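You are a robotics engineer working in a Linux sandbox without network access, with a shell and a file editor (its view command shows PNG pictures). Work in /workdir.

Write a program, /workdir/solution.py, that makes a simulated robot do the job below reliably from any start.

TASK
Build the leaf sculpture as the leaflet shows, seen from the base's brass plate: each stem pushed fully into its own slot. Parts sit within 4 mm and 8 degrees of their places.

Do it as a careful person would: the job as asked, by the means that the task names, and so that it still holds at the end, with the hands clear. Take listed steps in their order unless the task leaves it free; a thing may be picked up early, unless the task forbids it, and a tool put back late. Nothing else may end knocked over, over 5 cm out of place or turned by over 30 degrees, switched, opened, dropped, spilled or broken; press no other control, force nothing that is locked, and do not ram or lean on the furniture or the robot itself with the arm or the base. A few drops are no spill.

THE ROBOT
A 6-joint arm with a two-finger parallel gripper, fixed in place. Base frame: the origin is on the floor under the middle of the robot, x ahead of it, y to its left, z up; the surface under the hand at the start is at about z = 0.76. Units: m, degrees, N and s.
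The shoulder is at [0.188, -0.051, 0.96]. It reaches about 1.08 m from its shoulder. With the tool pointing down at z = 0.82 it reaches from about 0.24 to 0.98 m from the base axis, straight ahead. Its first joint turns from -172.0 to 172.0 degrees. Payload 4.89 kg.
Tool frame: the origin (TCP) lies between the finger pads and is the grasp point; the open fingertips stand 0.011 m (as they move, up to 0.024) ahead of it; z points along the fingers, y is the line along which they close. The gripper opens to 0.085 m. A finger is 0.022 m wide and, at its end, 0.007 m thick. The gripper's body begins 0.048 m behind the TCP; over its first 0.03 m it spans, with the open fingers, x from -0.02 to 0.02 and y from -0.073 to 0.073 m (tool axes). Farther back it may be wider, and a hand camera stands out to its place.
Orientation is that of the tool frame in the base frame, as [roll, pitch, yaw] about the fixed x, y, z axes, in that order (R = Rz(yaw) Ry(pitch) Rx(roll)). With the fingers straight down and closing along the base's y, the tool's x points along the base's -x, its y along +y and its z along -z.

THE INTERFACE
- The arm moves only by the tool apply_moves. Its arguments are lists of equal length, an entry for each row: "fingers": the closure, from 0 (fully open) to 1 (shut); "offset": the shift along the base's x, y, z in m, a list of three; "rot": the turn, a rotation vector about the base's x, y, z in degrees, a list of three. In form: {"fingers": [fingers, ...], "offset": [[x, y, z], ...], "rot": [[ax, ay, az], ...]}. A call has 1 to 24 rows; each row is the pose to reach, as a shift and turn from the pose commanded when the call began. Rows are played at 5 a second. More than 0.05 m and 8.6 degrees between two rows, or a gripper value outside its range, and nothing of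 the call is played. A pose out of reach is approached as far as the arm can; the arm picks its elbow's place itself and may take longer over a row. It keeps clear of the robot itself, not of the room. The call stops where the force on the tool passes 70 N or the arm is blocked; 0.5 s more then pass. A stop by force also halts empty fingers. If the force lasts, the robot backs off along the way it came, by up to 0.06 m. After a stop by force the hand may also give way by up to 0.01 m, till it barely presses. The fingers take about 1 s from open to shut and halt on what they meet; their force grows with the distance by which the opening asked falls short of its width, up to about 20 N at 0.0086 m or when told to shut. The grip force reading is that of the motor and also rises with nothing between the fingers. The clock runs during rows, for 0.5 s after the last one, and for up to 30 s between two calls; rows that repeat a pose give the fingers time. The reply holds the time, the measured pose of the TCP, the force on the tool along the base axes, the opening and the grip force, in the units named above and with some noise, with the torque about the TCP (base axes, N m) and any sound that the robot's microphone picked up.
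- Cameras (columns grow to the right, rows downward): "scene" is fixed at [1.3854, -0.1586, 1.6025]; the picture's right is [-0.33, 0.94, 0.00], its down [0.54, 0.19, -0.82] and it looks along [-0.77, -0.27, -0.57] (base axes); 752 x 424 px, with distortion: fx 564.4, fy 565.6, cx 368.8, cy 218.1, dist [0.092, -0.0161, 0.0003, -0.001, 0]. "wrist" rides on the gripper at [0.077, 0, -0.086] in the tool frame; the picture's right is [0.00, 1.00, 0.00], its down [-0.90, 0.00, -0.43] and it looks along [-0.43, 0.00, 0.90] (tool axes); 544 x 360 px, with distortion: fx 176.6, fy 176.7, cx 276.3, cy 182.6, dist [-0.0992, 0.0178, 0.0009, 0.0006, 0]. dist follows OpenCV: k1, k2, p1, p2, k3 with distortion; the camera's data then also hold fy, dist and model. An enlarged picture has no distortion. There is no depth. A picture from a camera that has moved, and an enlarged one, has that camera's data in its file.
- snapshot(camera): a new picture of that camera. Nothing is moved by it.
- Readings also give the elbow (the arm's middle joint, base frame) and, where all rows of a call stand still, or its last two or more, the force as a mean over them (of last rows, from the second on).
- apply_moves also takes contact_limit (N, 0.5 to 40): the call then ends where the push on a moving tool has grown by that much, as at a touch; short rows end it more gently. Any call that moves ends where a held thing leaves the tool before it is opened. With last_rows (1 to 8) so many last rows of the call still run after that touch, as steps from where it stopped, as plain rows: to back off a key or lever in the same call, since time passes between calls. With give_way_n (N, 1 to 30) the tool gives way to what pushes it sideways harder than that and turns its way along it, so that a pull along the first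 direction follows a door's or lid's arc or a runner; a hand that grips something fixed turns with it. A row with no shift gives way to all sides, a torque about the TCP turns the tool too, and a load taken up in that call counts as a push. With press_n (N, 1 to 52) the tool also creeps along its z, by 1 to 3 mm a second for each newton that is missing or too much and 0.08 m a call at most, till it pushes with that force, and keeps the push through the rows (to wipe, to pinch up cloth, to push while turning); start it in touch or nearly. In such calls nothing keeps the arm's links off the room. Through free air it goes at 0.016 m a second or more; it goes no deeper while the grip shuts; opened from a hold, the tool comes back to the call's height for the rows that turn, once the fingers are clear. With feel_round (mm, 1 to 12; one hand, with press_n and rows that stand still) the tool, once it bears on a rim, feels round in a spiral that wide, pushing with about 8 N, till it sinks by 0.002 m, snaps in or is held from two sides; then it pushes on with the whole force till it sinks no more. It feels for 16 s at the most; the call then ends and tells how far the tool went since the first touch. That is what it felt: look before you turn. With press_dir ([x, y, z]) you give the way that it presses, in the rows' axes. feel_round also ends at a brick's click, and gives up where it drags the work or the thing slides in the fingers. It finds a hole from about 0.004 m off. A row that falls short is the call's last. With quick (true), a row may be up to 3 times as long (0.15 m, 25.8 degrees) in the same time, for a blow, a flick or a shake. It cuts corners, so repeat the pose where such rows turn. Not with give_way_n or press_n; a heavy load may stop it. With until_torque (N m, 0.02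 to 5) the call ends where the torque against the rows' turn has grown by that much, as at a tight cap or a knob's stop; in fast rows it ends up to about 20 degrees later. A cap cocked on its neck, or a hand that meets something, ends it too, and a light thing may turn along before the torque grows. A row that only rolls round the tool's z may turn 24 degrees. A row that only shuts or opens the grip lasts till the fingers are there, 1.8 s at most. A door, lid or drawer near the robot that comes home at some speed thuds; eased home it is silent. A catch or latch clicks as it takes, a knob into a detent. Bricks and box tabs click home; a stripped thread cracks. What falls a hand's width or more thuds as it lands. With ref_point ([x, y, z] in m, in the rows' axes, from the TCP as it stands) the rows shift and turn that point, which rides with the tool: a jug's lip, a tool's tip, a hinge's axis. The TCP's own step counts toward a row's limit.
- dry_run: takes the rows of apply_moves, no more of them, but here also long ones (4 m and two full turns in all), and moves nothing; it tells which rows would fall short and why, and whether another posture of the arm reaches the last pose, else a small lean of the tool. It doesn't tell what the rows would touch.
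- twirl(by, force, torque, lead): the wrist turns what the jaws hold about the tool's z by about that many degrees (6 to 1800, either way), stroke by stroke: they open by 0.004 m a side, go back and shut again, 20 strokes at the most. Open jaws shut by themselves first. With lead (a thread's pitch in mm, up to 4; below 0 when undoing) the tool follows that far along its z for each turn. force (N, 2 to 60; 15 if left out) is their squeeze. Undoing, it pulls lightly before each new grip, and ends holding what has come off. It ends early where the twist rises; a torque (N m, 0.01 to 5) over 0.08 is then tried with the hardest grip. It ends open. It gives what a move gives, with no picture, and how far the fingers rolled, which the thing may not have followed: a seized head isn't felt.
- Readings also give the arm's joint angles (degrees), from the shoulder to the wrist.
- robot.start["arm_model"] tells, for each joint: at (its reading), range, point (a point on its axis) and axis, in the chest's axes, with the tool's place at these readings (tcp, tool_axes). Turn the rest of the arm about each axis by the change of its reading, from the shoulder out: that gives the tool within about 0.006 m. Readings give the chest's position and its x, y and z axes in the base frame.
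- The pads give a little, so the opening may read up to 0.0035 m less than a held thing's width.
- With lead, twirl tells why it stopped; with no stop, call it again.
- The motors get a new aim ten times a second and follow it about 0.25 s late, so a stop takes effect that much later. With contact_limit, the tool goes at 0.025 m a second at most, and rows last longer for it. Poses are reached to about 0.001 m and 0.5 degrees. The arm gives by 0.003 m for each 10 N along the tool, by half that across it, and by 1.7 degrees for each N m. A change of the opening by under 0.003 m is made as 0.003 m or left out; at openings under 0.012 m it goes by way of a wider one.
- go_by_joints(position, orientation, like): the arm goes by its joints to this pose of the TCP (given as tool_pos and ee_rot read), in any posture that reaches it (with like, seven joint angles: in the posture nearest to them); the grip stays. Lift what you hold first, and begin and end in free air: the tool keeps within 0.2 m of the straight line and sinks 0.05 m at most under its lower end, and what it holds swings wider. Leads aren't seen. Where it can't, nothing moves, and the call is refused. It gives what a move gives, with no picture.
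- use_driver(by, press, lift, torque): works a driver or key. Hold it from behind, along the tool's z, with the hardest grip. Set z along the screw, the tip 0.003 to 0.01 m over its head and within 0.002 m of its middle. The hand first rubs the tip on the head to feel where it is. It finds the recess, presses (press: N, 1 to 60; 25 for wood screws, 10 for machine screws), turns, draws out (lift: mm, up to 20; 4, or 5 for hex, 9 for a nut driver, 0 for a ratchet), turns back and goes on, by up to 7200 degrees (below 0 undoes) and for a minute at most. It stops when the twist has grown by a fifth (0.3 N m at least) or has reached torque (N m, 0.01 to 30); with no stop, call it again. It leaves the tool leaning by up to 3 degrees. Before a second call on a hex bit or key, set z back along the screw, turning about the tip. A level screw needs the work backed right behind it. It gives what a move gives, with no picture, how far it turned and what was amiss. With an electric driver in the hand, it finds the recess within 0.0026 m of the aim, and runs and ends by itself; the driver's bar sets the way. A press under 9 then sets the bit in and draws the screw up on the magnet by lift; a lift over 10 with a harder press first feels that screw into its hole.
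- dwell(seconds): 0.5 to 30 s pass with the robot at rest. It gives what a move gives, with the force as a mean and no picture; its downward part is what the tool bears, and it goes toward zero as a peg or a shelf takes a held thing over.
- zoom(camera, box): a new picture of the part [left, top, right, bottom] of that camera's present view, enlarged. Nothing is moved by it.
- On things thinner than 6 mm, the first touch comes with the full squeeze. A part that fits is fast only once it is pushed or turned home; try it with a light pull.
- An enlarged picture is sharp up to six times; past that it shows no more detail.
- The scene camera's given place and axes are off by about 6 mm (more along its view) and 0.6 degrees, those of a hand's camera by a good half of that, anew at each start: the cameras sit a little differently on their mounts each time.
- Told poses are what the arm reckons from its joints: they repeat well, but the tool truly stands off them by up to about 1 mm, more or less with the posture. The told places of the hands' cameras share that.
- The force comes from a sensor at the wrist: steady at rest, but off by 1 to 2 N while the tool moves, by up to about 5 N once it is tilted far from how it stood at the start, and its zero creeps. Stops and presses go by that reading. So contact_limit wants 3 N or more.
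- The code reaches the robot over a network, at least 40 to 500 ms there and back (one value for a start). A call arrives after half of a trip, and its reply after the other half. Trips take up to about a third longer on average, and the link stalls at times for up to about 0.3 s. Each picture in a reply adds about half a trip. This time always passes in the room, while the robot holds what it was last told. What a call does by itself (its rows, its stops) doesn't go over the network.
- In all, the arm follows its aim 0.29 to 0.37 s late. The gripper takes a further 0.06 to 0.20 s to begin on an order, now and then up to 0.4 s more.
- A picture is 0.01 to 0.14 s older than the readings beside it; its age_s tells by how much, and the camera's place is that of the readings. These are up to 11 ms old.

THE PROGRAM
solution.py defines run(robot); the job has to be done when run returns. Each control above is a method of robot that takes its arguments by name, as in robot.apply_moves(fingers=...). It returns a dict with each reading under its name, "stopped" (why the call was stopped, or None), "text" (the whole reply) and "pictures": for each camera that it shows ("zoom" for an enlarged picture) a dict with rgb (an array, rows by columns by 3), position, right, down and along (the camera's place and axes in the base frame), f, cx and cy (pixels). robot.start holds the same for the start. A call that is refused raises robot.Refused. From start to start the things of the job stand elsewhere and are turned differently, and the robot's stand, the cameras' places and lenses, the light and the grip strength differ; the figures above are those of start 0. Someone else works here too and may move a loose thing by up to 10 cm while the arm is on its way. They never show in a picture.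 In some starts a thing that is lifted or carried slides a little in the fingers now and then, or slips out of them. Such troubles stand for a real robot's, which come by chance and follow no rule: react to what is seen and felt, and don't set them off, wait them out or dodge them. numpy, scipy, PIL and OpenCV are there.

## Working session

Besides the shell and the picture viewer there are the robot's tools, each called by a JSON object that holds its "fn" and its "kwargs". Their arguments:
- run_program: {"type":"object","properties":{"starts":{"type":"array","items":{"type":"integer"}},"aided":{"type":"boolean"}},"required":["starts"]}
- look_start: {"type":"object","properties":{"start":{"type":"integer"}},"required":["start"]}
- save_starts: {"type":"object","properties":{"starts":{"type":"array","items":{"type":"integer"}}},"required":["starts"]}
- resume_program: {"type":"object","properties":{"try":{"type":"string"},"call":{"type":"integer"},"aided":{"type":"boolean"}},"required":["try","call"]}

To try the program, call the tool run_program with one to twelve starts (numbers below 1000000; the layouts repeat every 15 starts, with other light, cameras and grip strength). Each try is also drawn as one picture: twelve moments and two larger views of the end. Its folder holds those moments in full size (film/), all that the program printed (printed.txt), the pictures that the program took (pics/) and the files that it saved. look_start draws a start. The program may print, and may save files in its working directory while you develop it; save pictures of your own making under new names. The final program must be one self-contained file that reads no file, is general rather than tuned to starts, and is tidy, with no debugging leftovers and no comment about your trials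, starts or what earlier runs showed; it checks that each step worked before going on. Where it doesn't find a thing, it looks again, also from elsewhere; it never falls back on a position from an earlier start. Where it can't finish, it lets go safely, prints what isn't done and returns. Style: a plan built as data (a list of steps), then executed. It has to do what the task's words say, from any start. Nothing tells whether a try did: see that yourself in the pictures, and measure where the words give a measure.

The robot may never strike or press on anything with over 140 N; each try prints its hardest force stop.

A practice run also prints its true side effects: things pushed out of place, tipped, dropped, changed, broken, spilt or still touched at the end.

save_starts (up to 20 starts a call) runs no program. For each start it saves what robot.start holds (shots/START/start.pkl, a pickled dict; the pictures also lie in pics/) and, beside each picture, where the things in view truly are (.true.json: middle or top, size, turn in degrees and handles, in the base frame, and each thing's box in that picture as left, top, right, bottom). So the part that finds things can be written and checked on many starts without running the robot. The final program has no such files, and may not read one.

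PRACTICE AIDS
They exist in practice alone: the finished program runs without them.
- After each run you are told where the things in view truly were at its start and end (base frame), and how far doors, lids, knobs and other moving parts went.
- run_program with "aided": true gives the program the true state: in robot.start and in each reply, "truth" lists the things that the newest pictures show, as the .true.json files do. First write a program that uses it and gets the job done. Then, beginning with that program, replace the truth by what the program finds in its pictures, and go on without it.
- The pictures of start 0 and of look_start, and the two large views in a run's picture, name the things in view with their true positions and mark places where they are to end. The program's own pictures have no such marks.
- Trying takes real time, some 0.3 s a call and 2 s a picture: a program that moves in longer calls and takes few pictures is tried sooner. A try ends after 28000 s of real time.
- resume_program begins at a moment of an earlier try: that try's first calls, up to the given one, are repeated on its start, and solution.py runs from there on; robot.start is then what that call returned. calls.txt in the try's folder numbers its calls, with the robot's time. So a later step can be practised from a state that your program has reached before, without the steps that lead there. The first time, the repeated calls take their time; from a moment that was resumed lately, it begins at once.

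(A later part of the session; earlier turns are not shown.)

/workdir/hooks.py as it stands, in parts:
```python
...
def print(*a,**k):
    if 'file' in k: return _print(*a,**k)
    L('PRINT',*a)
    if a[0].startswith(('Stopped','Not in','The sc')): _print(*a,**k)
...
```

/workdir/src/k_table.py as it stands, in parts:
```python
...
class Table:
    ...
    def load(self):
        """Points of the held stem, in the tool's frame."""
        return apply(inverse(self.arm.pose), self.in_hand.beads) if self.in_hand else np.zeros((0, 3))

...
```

{"fn": "run_program", "kwargs": {"starts": [93,79,81,83], "aided": true}}

```text
start 93: the program ran to its end; ended at 1047 s after 684 calls; force stops 0; side effects: none; picture: runs/027_start93/film.png
truly, at the start (base frame, m): sculpture base middle [0.397, 0.174, 0.776], turned -59.0 degrees; short gold leaf stem middle [0.382, 0.65, 0.818], turned -93.0 degrees; short green leaf stem middle [0.313, 0.79, 0.765], turned -169.0 degrees; short black leaf stem middle [0.502, 0.478, 0.765], turned -13.0 degrees; medium gold leaf stem middle [0.382, 0.585, 0.84], turned -90.0 degrees; medium green leaf stem middle [0.488, 0.768, 0.765], turned 137.0 degrees; medium black leaf stem middle [0.426, 0.4, 0.765], turned 38.0 degrees; tall gold leaf stem middle [0.294, 0.469, 0.765], turned 77.0 degrees; tall green leaf stem middle [0.574, 0.636, 0.765], turned 122.0 degrees; tall black leaf stem middle [0.253, 0.583, 0.765], turned 173.0 degrees; teaspoon middle [0.59, -0.14, 0.767], turned 170.0 degrees; sculpture leaflet middle [0.645, 0.307, 0.893], turned -90.0 degrees; milk jug middle [0.79, -0.13, 0.81], turned -90.0 degrees; tumbler middle [0.82, 0.02, 0.806], turned -90.0 degrees; mug middle [0.6, -0.26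, 0.807], turned -120.0 degrees
truly, at the end (base frame, m): sculpture base middle [0.397, 0.174, 0.776], turned -59.0 degrees; short gold leaf stem middle [0.304, 0.304, 0.826], turned 123.0 degrees; short green leaf stem middle [0.469, 0.077, 0.826], turned 122.0 degrees; short black leaf stem middle [0.387, 0.167, 0.826], turned -58.0 degrees; medium gold leaf stem middle [0.428, 0.099, 0.848], turned -58.0 degrees; medium green leaf stem middle [0.346, 0.236, 0.848], turned 122.0 degrees; medium black leaf stem middle [0.469, 0.03, 0.848], turned -59.0 degrees; tall gold leaf stem middle [0.387, 0.214, 0.871], turned -58.0 degrees; tall green leaf stem middle [0.428, 0.146, 0.871], turned 121.0 degrees; tall black leaf stem middle [0.346, 0.283, 0.871], turned 120.0 degrees; sculpture leaflet middle [0.645, 0.307, 0.893], turned -90.0 degrees; teaspoon middle [0.59, -0.14, 0.767], turned 170.0 degrees
truly, parts that move: remote power key slides from 0 (shut) to 2 (open) mm: -0 at the start, -0 to -0 on the way, -0 at the end; remote louder key slides from 0 (shut) to 2 (open) mm: -0 at the start, -0 to -0 on the way, -0 at the end; remote channel key slides from 0 (shut) to 2 (open) mm: -0 at the start, -0 to -0 on the way, -0 at the end; remote quieter key slides from 0 (shut) to 2 (open) mm: -0 at the start, -0 to -0 on the way, -0 at the end; remote mute key slides from 0 (shut) to 2 (open) mm: -0 at the start, -0 to -0 on the way, -0 at the end; spray trigger turns from 0 (shut) to 20 (open) degrees: -0 at the start, -0 to -0 on the way, -0 at the end; left table drawer slides from 0 (shut) to 330 (open) mm: 0 at the start, 0 to 0 on the way, 0 at the end; right table drawer slides from 0 (shut) to 330 (open) mm: 0 at the start, 0 to 0 on the way, 0 at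 the end
The sculpture is built.

start 79: the program ran to its end; ended at 2136 s after 1300 calls; force stops 0; side effects: none; picture: runs/027_start79/film.png
truly, at the start (base frame, m): sculpture base middle [0.269, -0.406, 0.776], turned 174.0 degrees; short gold leaf stem middle [0.588, -0.312, 0.765], turned -100.0 degrees; short green leaf stem middle [0.847, -0.4, 0.765], turned 93.0 degrees; short black leaf stem middle [0.599, -0.427, 0.787], turned 89.0 degrees; medium gold leaf stem middle [0.685, -0.432, 0.84], turned 174.0 degrees; medium green leaf stem middle [0.828, -0.601, 0.765], turned 19.0 degrees; medium black leaf stem middle [0.738, -0.659, 0.765], turned 169.0 degrees; tall gold leaf stem middle [0.521, -0.553, 0.765], turned -84.0 degrees; tall green leaf stem middle [0.699, -0.381, 0.787], turned -156.0 degrees; tall black leaf stem middle [0.895, -0.462, 0.774], turned -178.0 degrees; leaf packing block middle [0.685, -0.432, 0.772], turned 180.0 degrees
truly, at the end (base frame, m): sculpture base middle [0.269, -0.406, 0.776], turned 174.0 degrees; short gold leaf stem middle [0.43, -0.41, 0.826], turned -7.0 degrees; short green leaf stem middle [0.149, -0.407, 0.826], turned -7.0 degrees; short black leaf stem middle [0.271, -0.394, 0.826], turned 174.0 degrees; medium gold leaf stem middle [0.191, -0.386, 0.848], turned 173.0 degrees; medium green leaf stem middle [0.35, -0.402, 0.848], turned -6.0 degrees; medium black leaf stem middle [0.111, -0.379, 0.848], turned -7.0 degrees; tall gold leaf stem middle [0.308, -0.422, 0.871], turned 174.0 degrees; tall green leaf stem middle [0.151, -0.561, 0.765], turned 120.0 degrees; tall black leaf stem middle [0.388, -0.43, 0.871], turned -5.0 degrees; teaspoon middle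 [-0.04, -0.64, 0.767], turned 80.0 degrees; sculpture leaflet middle [0.397, -0.716, 0.893], turned 179.0 degrees; mug middle [-0.16, -0.65, 0.807], turned 150.0 degrees; milk jug middle [-0.03, -0.84, 0.81], turned -180.0 degrees
truly, parts that move: remote power key slides from 0 (shut) to 2 (open) mm: -0 at the start, -0 to -0 on the way, -0 at the end; remote louder key slides from 0 (shut) to 2 (open) mm: -0 at the start, -0 to -0 on the way, -0 at the end; remote channel key slides from 0 (shut) to 2 (open) mm: -0 at the start, -0 to -0 on the way, -0 at the end; remote quieter key slides from 0 (shut) to 2 (open) mm: -0 at the start, -0 to -0 on the way, -0 at the end; remote mute key slides from 0 (shut) to 2 (open) mm: -0 at the start, -0 to -0 on the way, -0 at the end; spray trigger turns from 0 (shut) to 20 (open) degrees: -0 at the start, -0 to -0 on the way, -0 at the end; left table drawer slides from 0 (shut) to 330 (open) mm: 0 at the start, 0 to 0 on the way, 0 at the end; right table drawer slides from 0 (shut) to 330 (open) mm: 0 at the start, 0 to 0 on the way, 0 at the end
Stopped: no way was found to seat the rest
Not in their slots: the tall green stems.

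start 81: the program ran to its end; ended at 1085 s after 707 calls; force stops 0; side effects: none; picture: runs/027_start81/film.png
truly, at the start (base frame, m): sculpture base middle [0.291, -0.55, 0.776], turned -11.0 degrees; short gold leaf stem middle [0.802, -0.469, 0.765], turned 92.0 degrees; short green leaf stem middle [0.695, -0.358, 0.765], turned 111.0 degrees; short black leaf stem middle [0.55, -0.355, 0.765], turned 102.0 degrees; medium gold leaf stem middle [0.643, -0.395, 0.787], turned -147.0 degrees; medium green leaf stem middle [0.574, -0.679, 0.765], turned -169.0 degrees; medium black leaf stem middle [0.779, -0.65, 0.774], turned 139.0 degrees; tall gold leaf stem middle [0.59, -0.513, 0.787], turned 69.0 degrees; tall green leaf stem middle [0.466, -0.627, 0.765], turned 107.0 degrees; tall black leaf stem middle [0.586, -0.458, 0.787], turned -114.0 degrees
truly, at the end (base frame, m): sculpture base middle [0.291, -0.55, 0.776], turned -11.0 degrees; short gold leaf stem middle [0.132, -0.532, 0.826], turned -12.0 degrees; short green leaf stem middle [0.412, -0.561, 0.826], turned -12.0 degrees; short black leaf stem middle [0.289, -0.562, 0.826], turned -12.0 degrees; medium gold leaf stem middle [0.368, -0.577, 0.848], turned 167.0 degrees; medium green leaf stem middle [0.21, -0.547, 0.848], turned 169.0 degrees; medium black leaf stem middle [0.447, -0.592, 0.848], turned -12.0 degrees; tall gold leaf stem middle [0.254, -0.531, 0.871], turned -12.0 degrees; tall green leaf stem middle [0.333, -0.546, 0.871], turned 169.0 degrees; tall black leaf stem middle [0.176, -0.516, 0.871], turned 168.0 degrees; sculpture leaflet middle [0.343, -0.765, 0.893], turned -179.0 degrees; teaspoon middle [-0.09, -0.69, 0.767], turned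 80.0 degrees; tumbler middle [0.07, -0.92, 0.806], turned 180.0 degrees
truly, parts that move: remote power key slides from 0 (shut) to 2 (open) mm: -0 at the start, -0 to -0 on the way, -0 at the end; remote louder key slides from 0 (shut) to 2 (open) mm: -0 at the start, -0 to -0 on the way, -0 at the end; remote channel key slides from 0 (shut) to 2 (open) mm: -0 at the start, -0 to -0 on the way, -0 at the end; remote quieter key slides from 0 (shut) to 2 (open) mm: -0 at the start, -0 to -0 on the way, -0 at the end; remote mute key slides from 0 (shut) to 2 (open) mm: -0 at the start, -0 to -0 on the way, -0 at the end; spray trigger turns from 0 (shut) to 20 (open) degrees: -0 at the start, -0 to -0 on the way, -0 at the end; left table drawer slides from 0 (shut) to 330 (open) mm: 0 at the start, 0 to 0 on the way, 0 at the end; right table drawer slides from 0 (shut) to 330 (open) mm: 0 at the start, 0 to 0 on the way, 0 at the end
The sculpture is built.

start 83: the program ran to its end; ended at 897 s after 719 calls; force stops 0; side effects: leaf short black on the floor; picture: runs/027_start83/film.png
truly, at the start (base frame, m): sculpture base middle [0.274, -0.397, 0.776], turned -180.0 degrees; short gold leaf stem middle [0.852, -0.416, 0.765], turned 25.0 degrees; short green leaf stem middle [0.594, -0.648, 0.765], turned -180.0 degrees; short black leaf stem middle [0.522, -0.473, 0.765], turned 108.0 degrees; medium gold leaf stem middle [0.699, -0.389, 0.787], turned 44.0 degrees; medium green leaf stem middle [0.827, -0.371, 0.774], turned 4.0 degrees; medium black leaf stem middle [0.871, -0.512, 0.765], turned -128.0 degrees; tall gold leaf stem middle [0.62, -0.547, 0.863], turned 180.0 degrees; tall green leaf stem middle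 [0.801, -0.583, 0.765], turned 137.0 degrees; tall black leaf stem middle [0.685, -0.352, 0.765], turned 90.0 degrees; sculpture leaflet middle [0.3, -0.702, 0.893], turned 177.0 degrees; teaspoon middle [-0.04, -0.69, 0.767], turned 80.0 degrees
truly, at the end (base frame, m): sculpture base middle [0.274, -0.397, 0.776], turned -180.0 degrees; short gold leaf stem middle [0.433, -0.384, 0.826], turned -1.0 degrees; short green leaf stem middle [0.153, -0.409, 0.826], turned -2.0 degrees; short black leaf stem middle [0.212, -0.468, 0.005], turned 76.0 degrees; medium gold leaf stem middle [0.7, -0.389, 0.787], turned 44.0 degrees; medium green leaf stem middle [0.824, -0.364, 0.767], turned -85.0 degrees; medium black leaf stem middle [0.871, -0.512, 0.765], turned -128.0 degrees; tall gold leaf stem middle [0.431, -0.514, 0.765], turned -89.0 degrees; tall green leaf stem middle [0.801, -0.583, 0.765], turned 137.0 degrees; tall black leaf stem middle [0.685, -0.352, 0.765], turned 90.0 degrees; sculpture leaflet middle [0.3, -0.702, 0.893], turned 177.0 degrees; teaspoon middle [-0.04, -0.69, 0.767], turned 80.0 degrees
truly, parts that move: remote power key slides from 0 (shut) to 2 (open) mm: -0 at the start, -0 to -0 on the way, -0 at the end; remote channel key slides from 0 (shut) to 2 (open) mm: -0 at the start, -0 to -0 on the way, -0 at the end; remote louder key slides from 0 (shut) to 2 (open) mm: -0 at the start, -0 to -0 on the way, -0 at the end; remote mute key slides from 0 (shut) to 2 (open) mm: -0 at the start, -0 to -0 on the way, -0 at the end; remote quieter key slides from 0 (shut) to 2 (open) mm: -0 at the start, -0 to -0 on the way, -0 at the end; spray trigger turns from 0 (shut) to 20 (open) degrees: -0 at the start, -0 to -0 on the way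, -0 at the end; left table drawer slides from 0 (shut) to 330 (open) mm: 0 at the start, 0 to 0 on the way, 0 at the end; right table drawer slides from 0 (shut) to 330 (open) mm: 0 at the start, 0 to 0 on the way, 0 at the end
Stopped: no way was found to seat the rest
Not in their slots: the tall black, medium green, tall gold, short black, tall green, medium gold, medium black stems.
```

```bash
cd /workdir; cat > ev3.sh <<'EOF'
#!/bin/bash
# moves and troubles: ev3.sh RUN [from] [lines] [width]
awk -v a=${2:-0} '$1>=a' runs/$1/log.txt | grep -v "SHIFTED mug" | grep -E "MOVE|PRINT|SURVEY|SHOW|SHIFTED|NONE|False q|passed its limit|blocked|reach|sound|thud|END|Trace|Error" | sed -E "s/ +/ /g; s/, /,/g; s/'//g; s/ foot.*err/ err/; s/ cpu.*//; s/; the comm.*//; s/stopped in row [0-9]*: //" | cut -c1-${4:-120} | head -${3:-60}
EOF
chmod +x ev3.sh; ./ev3.sh 027_start83; ./ev3.sh 027_start79 0 90
```

```text
 0 0.0 SURVEY
 97 55.5 MOVE short black (shank,1,2,55,1) G m 0.004 -> SLOT [0.276,-0.386,0.776]
 113 121.1 fit short black held False q0.28/0.52 n84 views [0.15,0.01] err[-0.3,3.6,-1.9] tilt 1/1
 113 121.1 SHOW
 114 125.7 PRINT short black stem: the stem slipped out of the fingers
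 115 128.8 heard: thud
 131 147.7 short black NONE 
 131 147.7 MOVE medium green (shank,2,1,0,1) G m 0.004 -> lay [0.517,-0.493,0.767]
 139 178.1 PRINT medium green stem: the held thing left the tool
 154 195.6 short black NONE 
 154 195.6 MOVE short gold (shank,1,2,-35,1) m 0.004 -> lay [0.442,-0.518,0.768]
 173 249.0 MOVE short gold (shank,1,2,45,1) m 0.004 -> SLOT [0.436,-0.385,0.776]
 183 263.6 fit short gold held False q0.25/0.46 n84 views [0.0,0.0] err[0.9,0.7,-0.4] tilt 94/93
 197 284.5 fit short gold held False q0.47/0.65 n84 views [0.0,0.74] err[1.0,-2.0,-0.7] tilt 1/0
 201 291.4 MOVE tall gold (shank,4,2,45,1) m 0.004 -> lay [0.331,-0.513,0.767]
 222 331.3 fit tall gold rest False q0.27/0.27 n1 views [0.14,0.06] err[-5.8,0.8,-0.5] tilt 92/92
 238 351.8 short black NONE 
 238 351.8 MOVE short green (shank,1,2,-35,1) m 0.004 -> lay [0.07,-0.49,0.768]
 246 382.3 SHIFTED short green leaf stem [3.0,-1.0,0.0] yaw -180.0 -180.0 since 245
 258 415.6 MOVE short green (collar,1,2,0,1) G m 0.0008 -> lay [0.016,-0.493,0.768]
 263 423.1 out of reach,approached as far as the arm can: row 2 (row 2: the arm would meet the robots body; short by 0.0
 263 423.1 PRINT short green stem: the arm cant reach there
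 281 449.3 short black NONE 
 281 449.3 MOVE short green (shank,1,0,45,1) m 0.004 -> hole [0.622,-0.418,0.768]
 286 473.0 MOVE short green (shank,1,0,55,1) G m 0.004 -> hole [0.622,-0.418,0.768]
 302 504.2 fit short green held False q0.52/0.60 n84 views [0.02,0.8] err[-0.0,-2.8,-1.0] tilt 1/1
 302 504.2 SHOW
 314 518.9 fit short green held False q0.54/0.63 n84 views [0.02,0.82] err[-0.9,-3.4,-1.7] tilt 0/0
 422 639.8 MOVE short green (leaf,3,1,90,1) m 0.004 -> SLOT [0.155,-0.411,0.776]
 448 675.1 NO MOVE [short black]
 448 675.1 SURVEY
 537 719.3 short black NONE 
 537 719.3 NO MOVE [short black]
 537 719.3 SURVEY
 627 793.8 short black NONE 
 627 793.8 NO MOVE [short black]
 627 793.8 SURVEY
 717 865.4 short black NONE 
 717 865.4 NO MOVE [short black]
 717 865.4 PRINT Stopped: no way was found to seat the rest
 719 896.9 PRINT Not in their slots: the tall black,medium green,tall gold,short black,tall green,medium gold,medium bla
 719 896.9 END
 0 0.0 SURVEY
 97 65.0 MOVE short black (collar,1,4,0,1) m 0.004 -> lay [0.486,-0.505,0.768]
 116 137.9 MOVE short black (shank,1,4,55,1) G m 0.004 -> SLOT [0.271,-0.395,0.776]
 144 173.1 MOVE short green (collar,1,2,0,1) G m 0.004 -> lay [0.281,-0.522,0.768]
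 162 219.6 MOVE short green (shank,1,2,45,-1) m 0.004 -> SLOT [0.149,-0.407,0.776]
 176 244.5 PRINT short green stem: held so,it leaves no room for the hand
 187 264.7 MOVE short green (shank,1,2,45,1) m 0.004 -> hole [0.62,-0.367,0.768]
 217 311.3 MOVE short green (leaf,3,1,90,1) m 0.004 -> SLOT [0.149,-0.407,0.776]
 242 345.4 MOVE short gold (flange,-0.009,2,0,1) G m 0.004 -> lay [0.486,-0.505,0.768]
 261 384.9 MOVE short gold (shank,1,2,45,1) m 0.004 -> SLOT [0.429,-0.41,0.776]
 289 422.0 MOVE medium green (shank,1,2,-20,1) G m 0.004 -> lay [0.239,-0.522,0.767]
 307 461.1 MOVE medium green (shank,2,2,45,1) G m 0.004 -> SLOT [0.351,-0.403,0.776]
 337 499.3 MOVE medium gold (leaf,5,1,90,1) m 0.004 -> SLOT [0.192,-0.387,0.776]
 364 542.3 NO MOVE [medium black]
 364 542.3 SURVEY
 455 606.1 MOVE medium black (flange,-0.009,2,0,1) G m 0.0008 -> lay [0.219,-0.522,0.767]
 475 684.7 MOVE medium black (shank,2,2,45,1) G m 0.004 -> hole [0.62,-0.367,0.768]
 487 713.4 heard: thud
 487 713.4 PRINT medium black stem: the stem slipped out of the fingers
 503 732.8 MOVE medium black (shank,3,2,45,1) G m 0.004 -> hole [0.62,-0.367,0.768]
 514 771.0 heard: thud
 514 771.0 PRINT medium black stem: the stem slipped out of the fingers
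 530 791.8 MOVE medium black (shank,2,2,0,-1) G m 0.0008 -> SLOT [0.111,-0.379,0.776]
 564 870.7 MOVE tall black (shank,2,3,0,1) m 0.004 -> lay [0.356,-0.502,0.768]
 586 926.9 MOVE tall black (shank,4,3,45,1) m 0.004 -> SLOT [0.388,-0.43,0.776]
 594 943.6 SHIFTED tall black leaf stem [0.0,1.0,0.0] yaw -180.0 156.0 since 593
 635 985.6 MOVE tall gold (shank,4,2,0,1) G m 0.004 -> lay [0.316,-0.522,0.767]
 648 1013.7 PRINT tall gold stem: held so,it leaves no room for the hand
 653 1020.8 PRINT tall gold stem: the stem slipped out of the fingers
 669 1040.5 MOVE tall gold (shank,3,0,45,1) G m 0.004 -> lay [0.316,-0.522,0.767]
 693 1099.4 MOVE tall gold (shank,3,0,55,1) G m 0.004 -> SLOT [0.308,-0.423,0.776]
 729 1143.8 MOVE tall green (shank,2,2,45,1) G m 0.004 -> lay [0.178,-0.5,0.767]
 752 1204.7 MOVE tall green (shank,3,2,45,1) G m 0.004 -> lay [0.233,-0.515,0.767]
 764 1227.6 PRINT tall green stem: the stem slipped out of the fingers
 782 1257.5 MOVE tall green (shank,2,2,55,1) G m 0.0022 -> SLOT [0.228,-0.415,0.776]
 794 1295.0 PRINT tall green stem: held so,it leaves no room for the hand
 806 1314.4 MOVE tall green (shank,3,2,45,1) G m 0.004 -> lay [0.233,-0.515,0.767]
 827 1347.1 MOVE tall green (shank,3,2,45,1) G m 0.004 -> lay [0.178,-0.5,0.767]
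 848 1378.6 MOVE tall green (shank,3,2,45,1) G m 0.004 -> lay [0.233,-0.515,0.767]
 869 1411.5 MOVE tall green (shank,3,2,45,1) G m 0.004 -> lay [0.178,-0.5,0.767]
 890 1444.3 MOVE tall green (shank,3,2,45,1) G m 0.004 -> lay [0.233,-0.515,0.767]
 911 1480.4 MOVE tall green (shank,3,2,45,1) G m 0.004 -> lay [0.178,-0.5,0.767]
 931 1511.8 MOVE tall green (shank,3,2,45,1) G m 0.004 -> lay [0.233,-0.515,0.767]
 952 1544.6 MOVE tall green (shank,3,2,45,1) G m 0.004 -> lay [0.178,-0.5,0.767]
 973 1575.4 MOVE tall green (shank,3,2,45,1) G m 0.004 -> lay [0.233,-0.515,0.767]
 993 1605.6 MOVE tall green (shank,3,2,45,1) G m 0.004 -> lay [0.178,-0.5,0.767]
1014 1638.1 MOVE tall green (shank,3,2,45,1) G m 0.004 -> lay [0.233,-0.515,0.767]
1035 1669.1 MOVE tall green (shank,3,2,45,1) G m 0.004 -> lay [0.178,-0.5,0.767]
1048 1690.4 PRINT tall green stem: the stem slipped out of the fingers
1062 1718.5 SHIFTED lid [-260.0,0.0,-103.0] yaw -180.0 -180.0 since 1062
1063 1719.5 SHIFTED lid [260.0,0.0,103.0] yaw -180.0 -180.0 since 1062
1063 1719.5 SHIFTED lid [-260.0,0.0,-103.0] yaw -180.0 -180.0 since 1063
1064 1719.5 SHIFTED lid [260.0,0.0,103.0] yaw -180.0 -180.0 since 1063
1065 1719.5 SHIFTED lid [-260.0,0.0,-103.0] yaw -180.0 -180.0 since 1065
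1066 1719.5 SHIFTED lid [260.0,0.0,103.0] yaw -180.0 -180.0 since 1065
1066 1719.5 SHIFTED lid [-260.0,0.0,-103.0] yaw -180.0 -180.0 since 1066
1066 1719.5 MOVE tall green (shank,3,2,45,1) G m 0.004 -> lay [0.233,-0.515,0.767]
1089 1770.8 MOVE tall green (shank,3,2,45,1) G m 0.004 -> lay [0.178,-0.5,0.767]
1109 1799.9 MOVE tall green (shank,3,2,45,1) G m 0.004 -> lay [0.233,-0.515,0.767]
1118 1820.4 PRINT tall green stem: the held thing left the tool
1127 1836.4 SHIFTED lid [260.0,0.0,103.0] yaw -180.0 -180.0 since 1066
1132 1848.4 SHIFTED lid [-260.0,0.0,-103.0] yaw -180.0 -180.0 since 1132
1133 1849.4 SHIFTED lid [260.0,0.0,103.0] yaw -180.0 -180.0 since 1132
1136 1849.4 MOVE tall green (shank,3,2,45,1) G m 0.004 -> lay [0.233,-0.515,0.767]
1159 1899.2 MOVE tall green (shank,3,2,45,1) G m 0.004 -> lay [0.178,-0.5,0.767]
1180 1931.9 MOVE tall green (shank,3,2,45,1) G m 0.004 -> lay [0.233,-0.515,0.767]
1201 1963.3 MOVE tall green (shank,3,2,45,1) G m 0.004 -> lay [0.178,-0.5,0.767]
1222 1996.0 MOVE tall green (shank,3,2,45,1) G m 0.004 -> lay [0.233,-0.515,0.767]
1243 2026.3 MOVE tall green (shank,3,2,45,1) G m 0.004 -> lay [0.178,-0.5,0.767]
1258 2052.3 PRINT tall green stem: the stem slipped out of the fingers
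1272 2080.9 SHIFTED lid [-260.0,0.0,-103.0] yaw -180.0 -180.0 since 1272
1273 2081.9 SHIFTED lid [260.0,0.0,103.0] yaw -180.0 -180.0 since 1272
1273 2081.9 SHIFTED lid [-260.0,0.0,-103.0] yaw -180.0 -180.0 since 1273
1274 2081.9 SHIFTED lid [260.0,0.0,103.0] yaw -180.0 -180.0 since 1273
1275 2081.9 SHIFTED lid [-260.0,0.0,-103.0] yaw -180.0 -180.0 since 1275
1276 2081.9 SHIFTED lid [260.0,0.0,103.0] yaw -180.0 -180.0 since 1275
1276 2081.9 SHIFTED lid [-260.0,0.0,-103.0] yaw -180.0 -180.0 since 1276
1276 2081.9 MOVE tall green (shank,4,2,45,1) G m 0.004 -> lay [0.233,-0.515,0.767]
1277 2094.2 SHIFTED lid [260.0,0.0,103.0] yaw -180.0 -180.0 since 1276
1298 2129.5 PRINT Stopped: no way was found to seat the rest
1300 2135.6 PRINT Not in their slots: the tall green stems.
1300 2135.6 END
```

```bash
cd /workdir; export OMP_NUM_THREADS=1 OPENBLAS_NUM_THREADS=1; cat > stat_slide.py <<'EOF'
import pickle,glob,re,sys,numpy as np
np.set_printoptions(precision=1,suppress=True,linewidth=200)
for r in sorted(sum((glob.glob('runs/'+a+'*') for a in sys.argv[1:]),[])):
    ev=[]
    for l in open(r+'/log.txt'):
        if ' MOVE ' in l and 'NO MOVE' not in l: ev.append((int(l.split()[0])+.5,'move',re.sub(r"[' ]",'',' '.join(l.split()[3:10]))+' '+l.split('->')[1].split()[0]))
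        elif 'PRINT' in l and ('left the tool' in l or 'slipped' in l): ev.append((int(l.split()[0]),'lost','L' if 'left' in l else 'S'))
        elif 'feel' in l: ev.append((int(l.split()[0])+.1,'feel',''))
    for f in glob.glob(r+'/f*_held.pkl'): ev.append((int(f[-13:-9]),'held',f))
    n=0; out=[]
    for c,k,x in sorted(ev):
        if k=='move': mv=x; last=None; n+=1; felt=0; looks=0
        elif k=='feel': felt=1
        elif k=='lost': out.append(f'  {c} {mv} LOST {x} after {looks} looks')
        else:
            d=pickle.load(open(x,'rb')); T=d['views'][0]['hand'][0]; t=d['truth']; looks+=1
            if not t or t['call']<c-4: continue
            p=T[:3,:3].T@(np.array(t['centre'])-T[:3,3])*1e3; g=-T[2,:3]
            if last is None:
                L=t['size'][2]; e=d['before'][:3,3]+d['before'][:3,2]*L/2; last=(T[:3,:3].T@(e-T[:3,3])*1e3,g); felt=0
            dp=p-last[0]
            if np.linalg.norm(dp)>2.7: out.append(f'  {c} {mv} look {looks} slide {dp} g {last[1]}->{g}'+' felt'*felt)
            last=(p,g); felt=0
    print(r,n,'moves'); print('\n'.join(out[:22]))
EOF
python stat_slide.py 025 026 027
```

```text
runs/025_start62 23 moves
  108 shortgold(collar,1,2,0,1) lay look 1 slide [-0.5  4.3  1.4] g [-0.1  0.1  1. ]->[-0.1  0.1  1. ]
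runs/025_start65 4 moves

runs/025_start67 10 moves

runs/025_start70 7 moves
  235 shortgreen(shank,1,2,45,1) SLOT LOST L after 0 looks
runs/026_start78 23 moves
  113 shortgold(leaf,3,1,90,1) SLOT look 2 slide [ 0.9 -0.2  3.4] g [0. 0. 1.]->[-0.  0.  1.]
  168 shortblack(shank,1,2,55,1) SLOT LOST L after 0 looks
  321 mediumgreen(shank,2,2,45,-1) SLOT LOST L after 0 looks
  380 mediumgold(leaf,5,1,90,1) SLOT look 2 slide [-0.4 -0.3  3.6] g [ 0. -0.  1.]->[ 0. -0.  1.]
  401 mediumgold(leaf,5,1,90,1) SLOT look 6 slide [ 0.4 -0.1  2.8] g [ 0. -0.  1.]->[ 0. -0.  1.]
  623 tallgold(shank,2,2,25,1) hole look 1 slide [-3.4 -1.  12.8] g [-0.4  0.   0.9]->[-0.4  0.   0.9]
  624 tallgold(shank,2,2,25,1) hole LOST S after 1 looks
  655 tallgold(shank,2,2,35,1) hole look 1 slide [-5.   0.1 10.9] g [-0.6  0.1  0.8]->[-0.6  0.1  0.8]
  656 tallgold(shank,2,2,35,1) hole LOST S after 1 looks
  685 tallgold(collar,1,2,25,1) lay look 1 slide [-5.3  0.4 17.7] g [-0.4 -0.   0.9]->[-0.4 -0.   0.9]
  912 tallgold(leaf,6,1,70,1) SLOT look 1 slide [-83.9 -52.5 946.5] g [0.3 0.  0.9]->[0.3 0.  0.9]
  917 tallgold(leaf,6,1,70,1) SLOT look 2 slide [ 659.6   87.9 -191.8] g [0.3 0.  0.9]->[ 0.3 -0.   0.9]
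  921 tallgold(leaf,6,1,70,1) SLOT look 3 slide [-226.3  -33.    99.8] g [ 0.3 -0.   0.9]->[ 0.1 -0.   1. ]
  927 tallgold(leaf,6,1,70,1) SLOT look 4 slide [-103.2    5.5    7.8] g [ 0.1 -0.   1. ]->[-0. -0.  1.] felt
runs/026_start80 16 moves
  157 shortgreen(flange,0,2,0,1) lay look 1 slide [ 0.5  2.6 -2.1] g [-0.2  0.   1. ]->[-0.2  0.   1. ]
  277 mediumgreen(shank,3,1,45,1) SLOT look 1 slide [-3.1 -0.4  1.2] g [-0.6  0.   0.8]->[-0.6  0.   0.8]
runs/026_start82 18 moves
  134 shortblack(collar,0,2,-25,1) lay look 1 slide [ 2.  -0.   2.6] g [ 0.4 -0.2  0.9]->[ 0.4 -0.2  0.9]
  469 tallgold(flange,0,2,0,-1) lay look 1 slide [0.9 0.3 3.7] g [ 0. -0.  1.]->[ 0. -0.  1.]
runs/026_start85 22 moves
  267 mediumblack(flange,0,0,0,1) lay look 1 slide [ 2.4 -0.2  1.8] g [-0.1  0.1  1. ]->[-0.1  0.1  1. ]
runs/027_start79 45 moves
  131 shortblack(shank,1,4,55,1) SLOT look 2 slide [0.3 0.2 4.1] g [-0.8  0.2  0.5]->[ 0.6 -0.   0.8]
  466 mediumblack(flange,-0.009,2,0,1) lay look 1 slide [ 1.7 -0.4 -2.2] g [-0.3  0.   1. ]->[-0.3  0.   1. ]
  487 mediumblack(shank,2,2,45,1) hole LOST S after 1 looks
  514 mediumblack(shank,3,2,45,1) hole LOST S after 1 looks
  653 tallgold(shank,4,2,0,1) lay LOST S after 2 looks
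  764 tallgreen(shank,3,2,45,1) lay LOST S after 1 looks
  794 tallgreen(shank,2,2,55,1) SLOT look 1 slide [-4.4 -0.2  3.6] g [-0.8  0.3  0.5]->[-0.8  0.3  0.5]
  1048 tallgreen(shank,3,2,45,1) lay LOST S after 1 looks
  1118 tallgreen(shank,3,2,45,1) lay LOST L after 0 looks
  1258 tallgreen(shank,3,2,45,1) lay LOST S after 1 looks
runs/027_start81 21 moves
  229 mediumgreen(shank,1,2,-20,1) lay look 1 slide [3.3 0.  7.5] g [ 0.3 -0.   1. ]->[ 0.3 -0.   1. ]
  260 mediumgreen(shank,1,0,-20,1) lay look 1 slide [3.8 0.2 7.3] g [ 0.3 -0.   1. ]->[ 0.3 -0.   1. ]
  452 tallblack(shank,3,2,45,1) SLOT look 1 slide [-6.4  0.2  8.2] g [-0.7  0.1  0.7]->[-0.7  0.1  0.7]
  485 tallblack(shank,2,2,45,1) SLOT look 1 slide [-9.1 -0.5 12.6] g [-0.7  0.   0.7]->[-0.7  0.   0.7]
  554 tallgreen(shank,2,2,-20,1) lay look 1 slide [4.8 0.8 8.1] g [0.3 0.  0.9]->[0.3 0.  0.9]
  587 tallgold(flange,0,2,0,1) lay look 1 slide [ 1.1 -1.3  5.4] g [-0. -0.  1.]->[-0. -0.  1.]
runs/027_start83 10 moves
  113 shortblack(shank,1,2,55,1) SLOT look 2 slide [ 0.5  0.6 -2.8] g [-0.8  0.1  0.5]->[ 0.6 -0.   0.8]
  114 shortblack(shank,1,2,55,1) SLOT LOST S after 2 looks
  139 mediumgreen(shank,2,1,0,1) lay LOST L after 0 looks
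  164 shortgold(shank,1,2,-35,1) lay look 1 slide [ 0.2  2.1 -2.7] g [ 0.6 -0.   0.8]->[ 0.6 -0.   0.8]
  296 shortgreen(shank,1,0,55,1) hole look 1 slide [3.2 0.1 0.6] g [-0.9 -0.   0.5]->[-0.9 -0.   0.5]
  320 shortgreen(shank,1,0,55,1) hole look 6 slide [-1.5 -0.4 -2.5] g [ 0.6 -0.   0.8]->[ 0.6 -0.   0.8] felt
runs/027_start93 20 moves
  275 mediumgreen(shank,2,2,0,1) lay look 1 slide [-1.  -1.7  2.2] g [-0. -0.  1.]->[-0. -0.  1.]
  331 mediumgreen(shank,3,3,45,1) SLOT look 1 slide [15.4 -0.4 14.9] g [0.7 0.  0.7]->[0.7 0.  0.7]
  441 mediumblack(shank,3,1,45,1) SLOT look 5 slide [3.2 0.3 1.4] g [0.7 0.  0.7]->[0.7 0.  0.7] felt
  623 tallgold(flange,0,2,0,1) lay look 1 slide [0.6 0.6 3.4] g [-0.  0.  1.]->[-0.  0.  1.]
```

```bash
cd /workdir; ls; wc -l src/*.py
```

```text
__pycache__
best_final_1.py
body.py
collect.py
dev.py
dev2.py
e1.py
e2.py
ed.py
ev.sh
ev2.sh
ev3.sh
hooks.py
lg.sh
lib0.py
mj.py
mk.sh
mm.py
mock.py
mont.py
pics
probe.py
runs
shots
solution.py
src
src_bak_1005
src_bak_1140
start0
stat_ins.py
stat_piv.py
stat_slide.py
t_cal.py
t_cal2.py
t_col.py
t_col2.py
t_find.py
t_fit.py
t_leaf.py
t_leaf2.py
t_map.py
t_map2.py
t_mast.py
t_pat.py
t_plan.py
t_plan2.py
t_q.py
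t_ref.py
t_route.py
t_show.py
t_show2.py
t_st.py
t_st2.py
t_st3.py
t_stuck.py
t_why.py
t_x.py
v
watchdog.py
x_round.py
    79 src/a_basics.py
    66 src/b_hand.py
   149 src/b_view.py
   219 src/c_arm.py
    77 src/d_fit.py
   211 src/e_boards.py
   315 src/f_stems.py
    87 src/g_map.py
    31 src/h_eyes.py
   273 src/i_space.py
   207 src/j_plan.py
   238 src/k_table.py
   290 src/l_work.py
    29 src/m_run.py
  2271 total
```

```bash
cd /workdir; cat src/j_plan.py
```

```text
# ---------------------------------------------------------------------------
# Planning. A stem goes to its slot in one move if a grasp suits both places. Otherwise it is first
# laid down afresh or stood in a hole of the block, where it can be taken another way.
# ---------------------------------------------------------------------------

MARGINS = (0.004, 0.0022, 0.0008)
MOVE_COST, DRAW_COST = 2.0, 7.0
NOWHERE = np.zeros((0, 3))
ELBOW_ROOM = 0.14  # how near a standing stem may be in the hand's way


@dataclass
class Place:
    """A stem's pose on the table, or in a board's frame."""
    at: np.ndarray
    board: Board = None

    @property
    def pose(self):
        return self.board.pose @ self.at if self.board else self.at


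@dataclass
class Move:
    stem: Stem
    grasp: Grasp
    place: Place
    margin: float


def hole_places(board, hole):
    return [Place(pose(board.holes[hole] - TENON * UP, turn(UP, half)), board) for half in (0, 180)]


def lying(stem, middle, towards, roll):
    """The pose of a stem at rest on the table, on a face (roll 0 or 180) or on an edge."""
    low, far, high = (0.0065, stem.length - 0.002, 0.002) if roll % 180 == 0 else (0.009, stem.length - 0.033, 0.018)
    z = unit(heading(towards) + UP * (high - low) / (far - 0.018))
    collar = np.array([*middle[:2], TABLE + low]) - heading(towards) * (stem.length / 2 - 0.018)
    return pose(collar - 0.018 * z, axes(z, heading(towards + 90)) @ turn(UP, roll))


class Planner:
    """Finds the next move for one stem, among the other things as they are."""

    def __init__(self, space, clutter, stem, avoid=NOWHERE):
        """With points to avoid, the stem is only to be moved aside from them."""
        self.space, self.clutter, self.stem, self.avoid = space, clutter, stem, avoid
        self.base, self.block = space.boards
        self.slot = hole_places(self.base, stem.slot)

    @cached_property
    def distances(self):
        """Maps of the distance from things (below zero within them), and from the table's edge."""
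        taken = self.space.all > 0
        taken[self.space.index(self.avoid)] = True
        outside, inside, inland = (cv2.distanceTransform(mask.astype(np.uint8), cv2.DIST_L2, 3)
                                   for mask in (~taken, taken, np.pad(self.clutter.table, 1)))
        return (outside - inside) * self.space.STEP, inland * self.clutter.chart.step

    def room(self, points):
        return self.distances[0][self.space.index(points)]

    def inland(self, points):
        return sample(self.distances[1], self.clutter.chart.cells(points) + 1)

    def usable(self, grasps):
        """Those of these grasps for which there is room where the stem is now."""
        untried = (grasp for grasp in grasps if grasp.key[:3] not in self.stem.failed)
        return list(filter(None, (self.space.fitted(self.stem.pose, grasp) for grasp in untried)))

    def puts(self, grasp, place):
        if place.board and (grasp.key[0] not in ("shank", "leaf") or grasp.manner in self.stem.unsuited):
            return False
        if grasp.key[0] == "press":
            path = np.linspace(self.stem.pose, place.pose, 8) @ grasp.tool
            return all(self.space.hand_clear(tool, 0.0) for tool in path) and self.space.workable(path[-1], grasp)
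        return self.space.eased(place.pose, grasp, 0.0005 if place.board else 0.007) is not None

    def holes(self):
        """The free holes of the block, those nearer to the robot first."""
        places = [place for hole in range(len(self.block.holes)) for place in hole_places(self.block, hole)
                  if self.space.stem_clear(self.stem, place.pose)
                  and np.all(np.linalg.norm(self.avoid - place.pose[:3, 3], axis=1) > ELBOW_ROOM + 0.01)]
        return sorted(places, key=lambda place: np.linalg.norm(place.pose[:3, 3] - self.space.kinematics.origin))

    def spots(self, rolls):
        """Free places to lie on the table, the roomier and nearer first."""
        stem = self.stem
        middles = self.clutter.chart.places(np.argwhere(self.clutter.table[::5, ::5])[:, ::-1] * 5)
        detour = sum(np.linalg.norm(middles - at[:2, 3], axis=1) for at in (stem.pose, self.slot[0].pose))
        ranked = []
        for towards in range(0, 360, 30):
            points = middles[:, None] + np.linspace(-0.5, 0.5, 9)[:, None] * stem.length * heading(towards)[:2]
            free, inside = self.room(points).min(1), self.inland(points)
            cost = detour - 8 * np.minimum(free, 0.06) - 3 * np.minimum(inside.min(1), 0.12)
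            cost[(free < 0.03) | (inside.min(1) < 0.045) | (inside[:, 4] < 0.07)] = np.inf
            for _ in range(5):
                k = cost.argmin()
                if np.isfinite(cost[k]):
                    ranked.append((cost[k], towards, middles[k]))
                cost[np.linalg.norm(middles - middles[k], axis=1) < 0.09] = np.inf
        return [Place(lying(stem, middle, towards, roll))
                for _, towards, middle in sorted(ranked, key=lambda spot: spot[0]) for roll in rolls]

    def onward(self, places, goals, most):
        """Those of these places from which one move leads to one of the goals, with that move's cost."""
        suited = {}
        for place in places:
            side = is_upright(place.pose) or round(bearing(place.pose[2, :2]) / 90) % 4 + 2
            if side not in suited:
                good = (g for g in grasps_for(self.stem, place.pose) if any(self.puts(g, goal) for goal in goals))
                suited[side] = list(itertools.islice(good, most))
            grasp = next((g for g in suited[side] if self.space.fitted(place.pose, g)), None)
            if grasp:
                yield place, grasp.cost

    def best(self, grasps, places):
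        """The cheapest way into one of these places, which come with the cost of going on from them."""
        found = []
        for rank, (place, cost) in enumerate(places):
            grasp = next((g for g in grasps if self.puts(g, place)), None)
            if grasp:
                found.append((grasp.cost + cost + rank / 20, Move(self.stem, grasp, place, self.space.margin)))
            if len(found) == 6:
                break
        return min(found, key=lambda way: way[0], default=(np.inf, None))

    def next_move(self, grasps, may_seat):
        """The best first move with one of these grasps, and the cost of the whole way."""
        may_seat = may_seat and self.space.stem_clear(self.stem, self.slot[0].pose)
        ways = [self.best(grasps, [(place, 0) for place in self.slot if may_seat])]
        if grasps and ways[0][0] > MOVE_COST + 1:
            level = abs(grasps[0].tool[0, 2]) < abs(grasps[0].tool[1, 2]) or is_upright(self.stem.pose)
            spots = self.spots((0, 180) if level else (0, 180, 90, 270))
            spots = [place for place in spots if any(self.puts(g, place) for g in grasps[:25])]
            holes = list(self.onward(self.holes(), self.slot, 12))
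            ways.append(self.best(grasps, ((p, c + MOVE_COST) for p, c in self.onward(spots, self.slot, 12))))
            ways.append(self.best(grasps, [(p, c + MOVE_COST + 0.5) for p, c in holes]))
            if not any(move for _, move in ways):
                further = self.onward(spots, [place for place, _ in holes[:6]], 12)
                ways.append(self.best(grasps, ((p, c + 2 * MOVE_COST + 2) for p, c in further)))
                ways.append(self.best(grasps, [(p, 20) for p in spots if len(self.avoid)]))
        return min(ways, key=lambda way: way[0])

    def draw_out(self):
        """The best way to draw the stem along the table to where it can be taken, and the cost of that."""
        stem, places = self.stem, []
        grasps, least = grasps_for(stem, stem.pose), np.minimum(self.room(stem.beads), 0.008) - 0.0015
        for far, towards in itertools.product((0.025, 0.05, 0.08, 0.12), range(0, 360, 20)):
            path = stem.beads + np.linspace(0, far, 12)[:, None, None] * heading(towards)
            if np.all(self.room(path) > least) and self.inland(path[-1]).min() > 0.03:
                at = shifted(stem.pose, far * heading(towards))
                cost = next((grasp.cost for grasp in grasps if self.space.fitted(at, grasp)), np.inf)
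                places.append((Place(at), cost + 10 * far + 60 * max(0.03 - self.room(path[-1]).min(), 0) + DRAW_COST))
        places = sorted((entry for entry in places if np.isfinite(entry[1])), key=lambda entry: entry[1])
        return self.best(self.usable(presses_for(stem)), places)


def lies_on(upper, lower):
    """Whether lifting one stem would lift the other."""
    (a, ra, _), (b, rb, _) = stem_beads(upper.length), stem_beads(lower.length)
    gaps = apply(upper.pose, a)[:, None] - apply(lower.pose, b)
    over = np.linalg.norm(gaps[..., :2], axis=2) < ra[:, None] + rb - 0.0005
    return over.any() and not is_upright(upper.pose) and np.median(gaps[..., 2][over]) > 0.002


def best_move(table, stem, held=None, may_seat=True, avoid=NOWHERE):
    """The cost and the next move for a stem, with the widest margin that is worth its while."""
    best, cramped = (np.inf, None), []
    for level, margin in enumerate(MARGINS):
        if best[0] > 1.5 * level + 0.5:
            planner = Planner(table.space(margin, stem), table.clutter, stem, avoid)
            grasps = [held] if held else planner.usable(grasps_for(stem, stem.pose))
            cost, move = planner.next_move(grasps, may_seat)
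            best = min(best, (cost + 1.5 * level, move), key=lambda way: way[0])
            cramped += [] if grasps else [planner]
    if len(cramped) > 1 and not is_upright(stem.pose):
        best = next((way for way in map(Planner.draw_out, cramped) if way[1]), best)
    return best


def choose_move(table, wanted):
    """A move that brings one of the wanted stems nearer to its slot, if need be by clearing the way; or None."""
    loose = [stem for stem in table.known() if not stem.is_home()]
    free = [stem for stem in loose if not any(lies_on(other, stem) for other in loose if other is not stem)]
    ways = [(np.inf, None)]
    for stem in (stem for stem in wanted if stem in free):
        ways.append(best_move(table, stem))
        if ways[-1][0] < 3 * MOVE_COST:
            break
    move = min(ways, key=lambda way: way[0])[1]
    if move:
        return move
    in_the_way = []
    for stem, other in itertools.product((stem for stem in wanted if stem in loose), free):
        avoid = np.vstack([stem.beads, seat(table.base, stem.slot)[:3, 3]])
        gap = cKDTree(avoid[:, :2]).query(other.beads[:, :2])[0].min()
        if other is not stem and gap < (ELBOW_ROOM if is_upright(other.pose) else 0.028):
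            in_the_way.append((gap - lies_on(other, stem), other, avoid))
    for _, other, avoid in sorted(in_the_way, key=lambda entry: entry[0]):
        move = best_move(table, other, may_seat=False, avoid=avoid)[1]
        if move:
            return move
    return next(filter(None, (best_move(table, stem)[1] for stem in wanted if stem in loose and stem not in free)), None)
```

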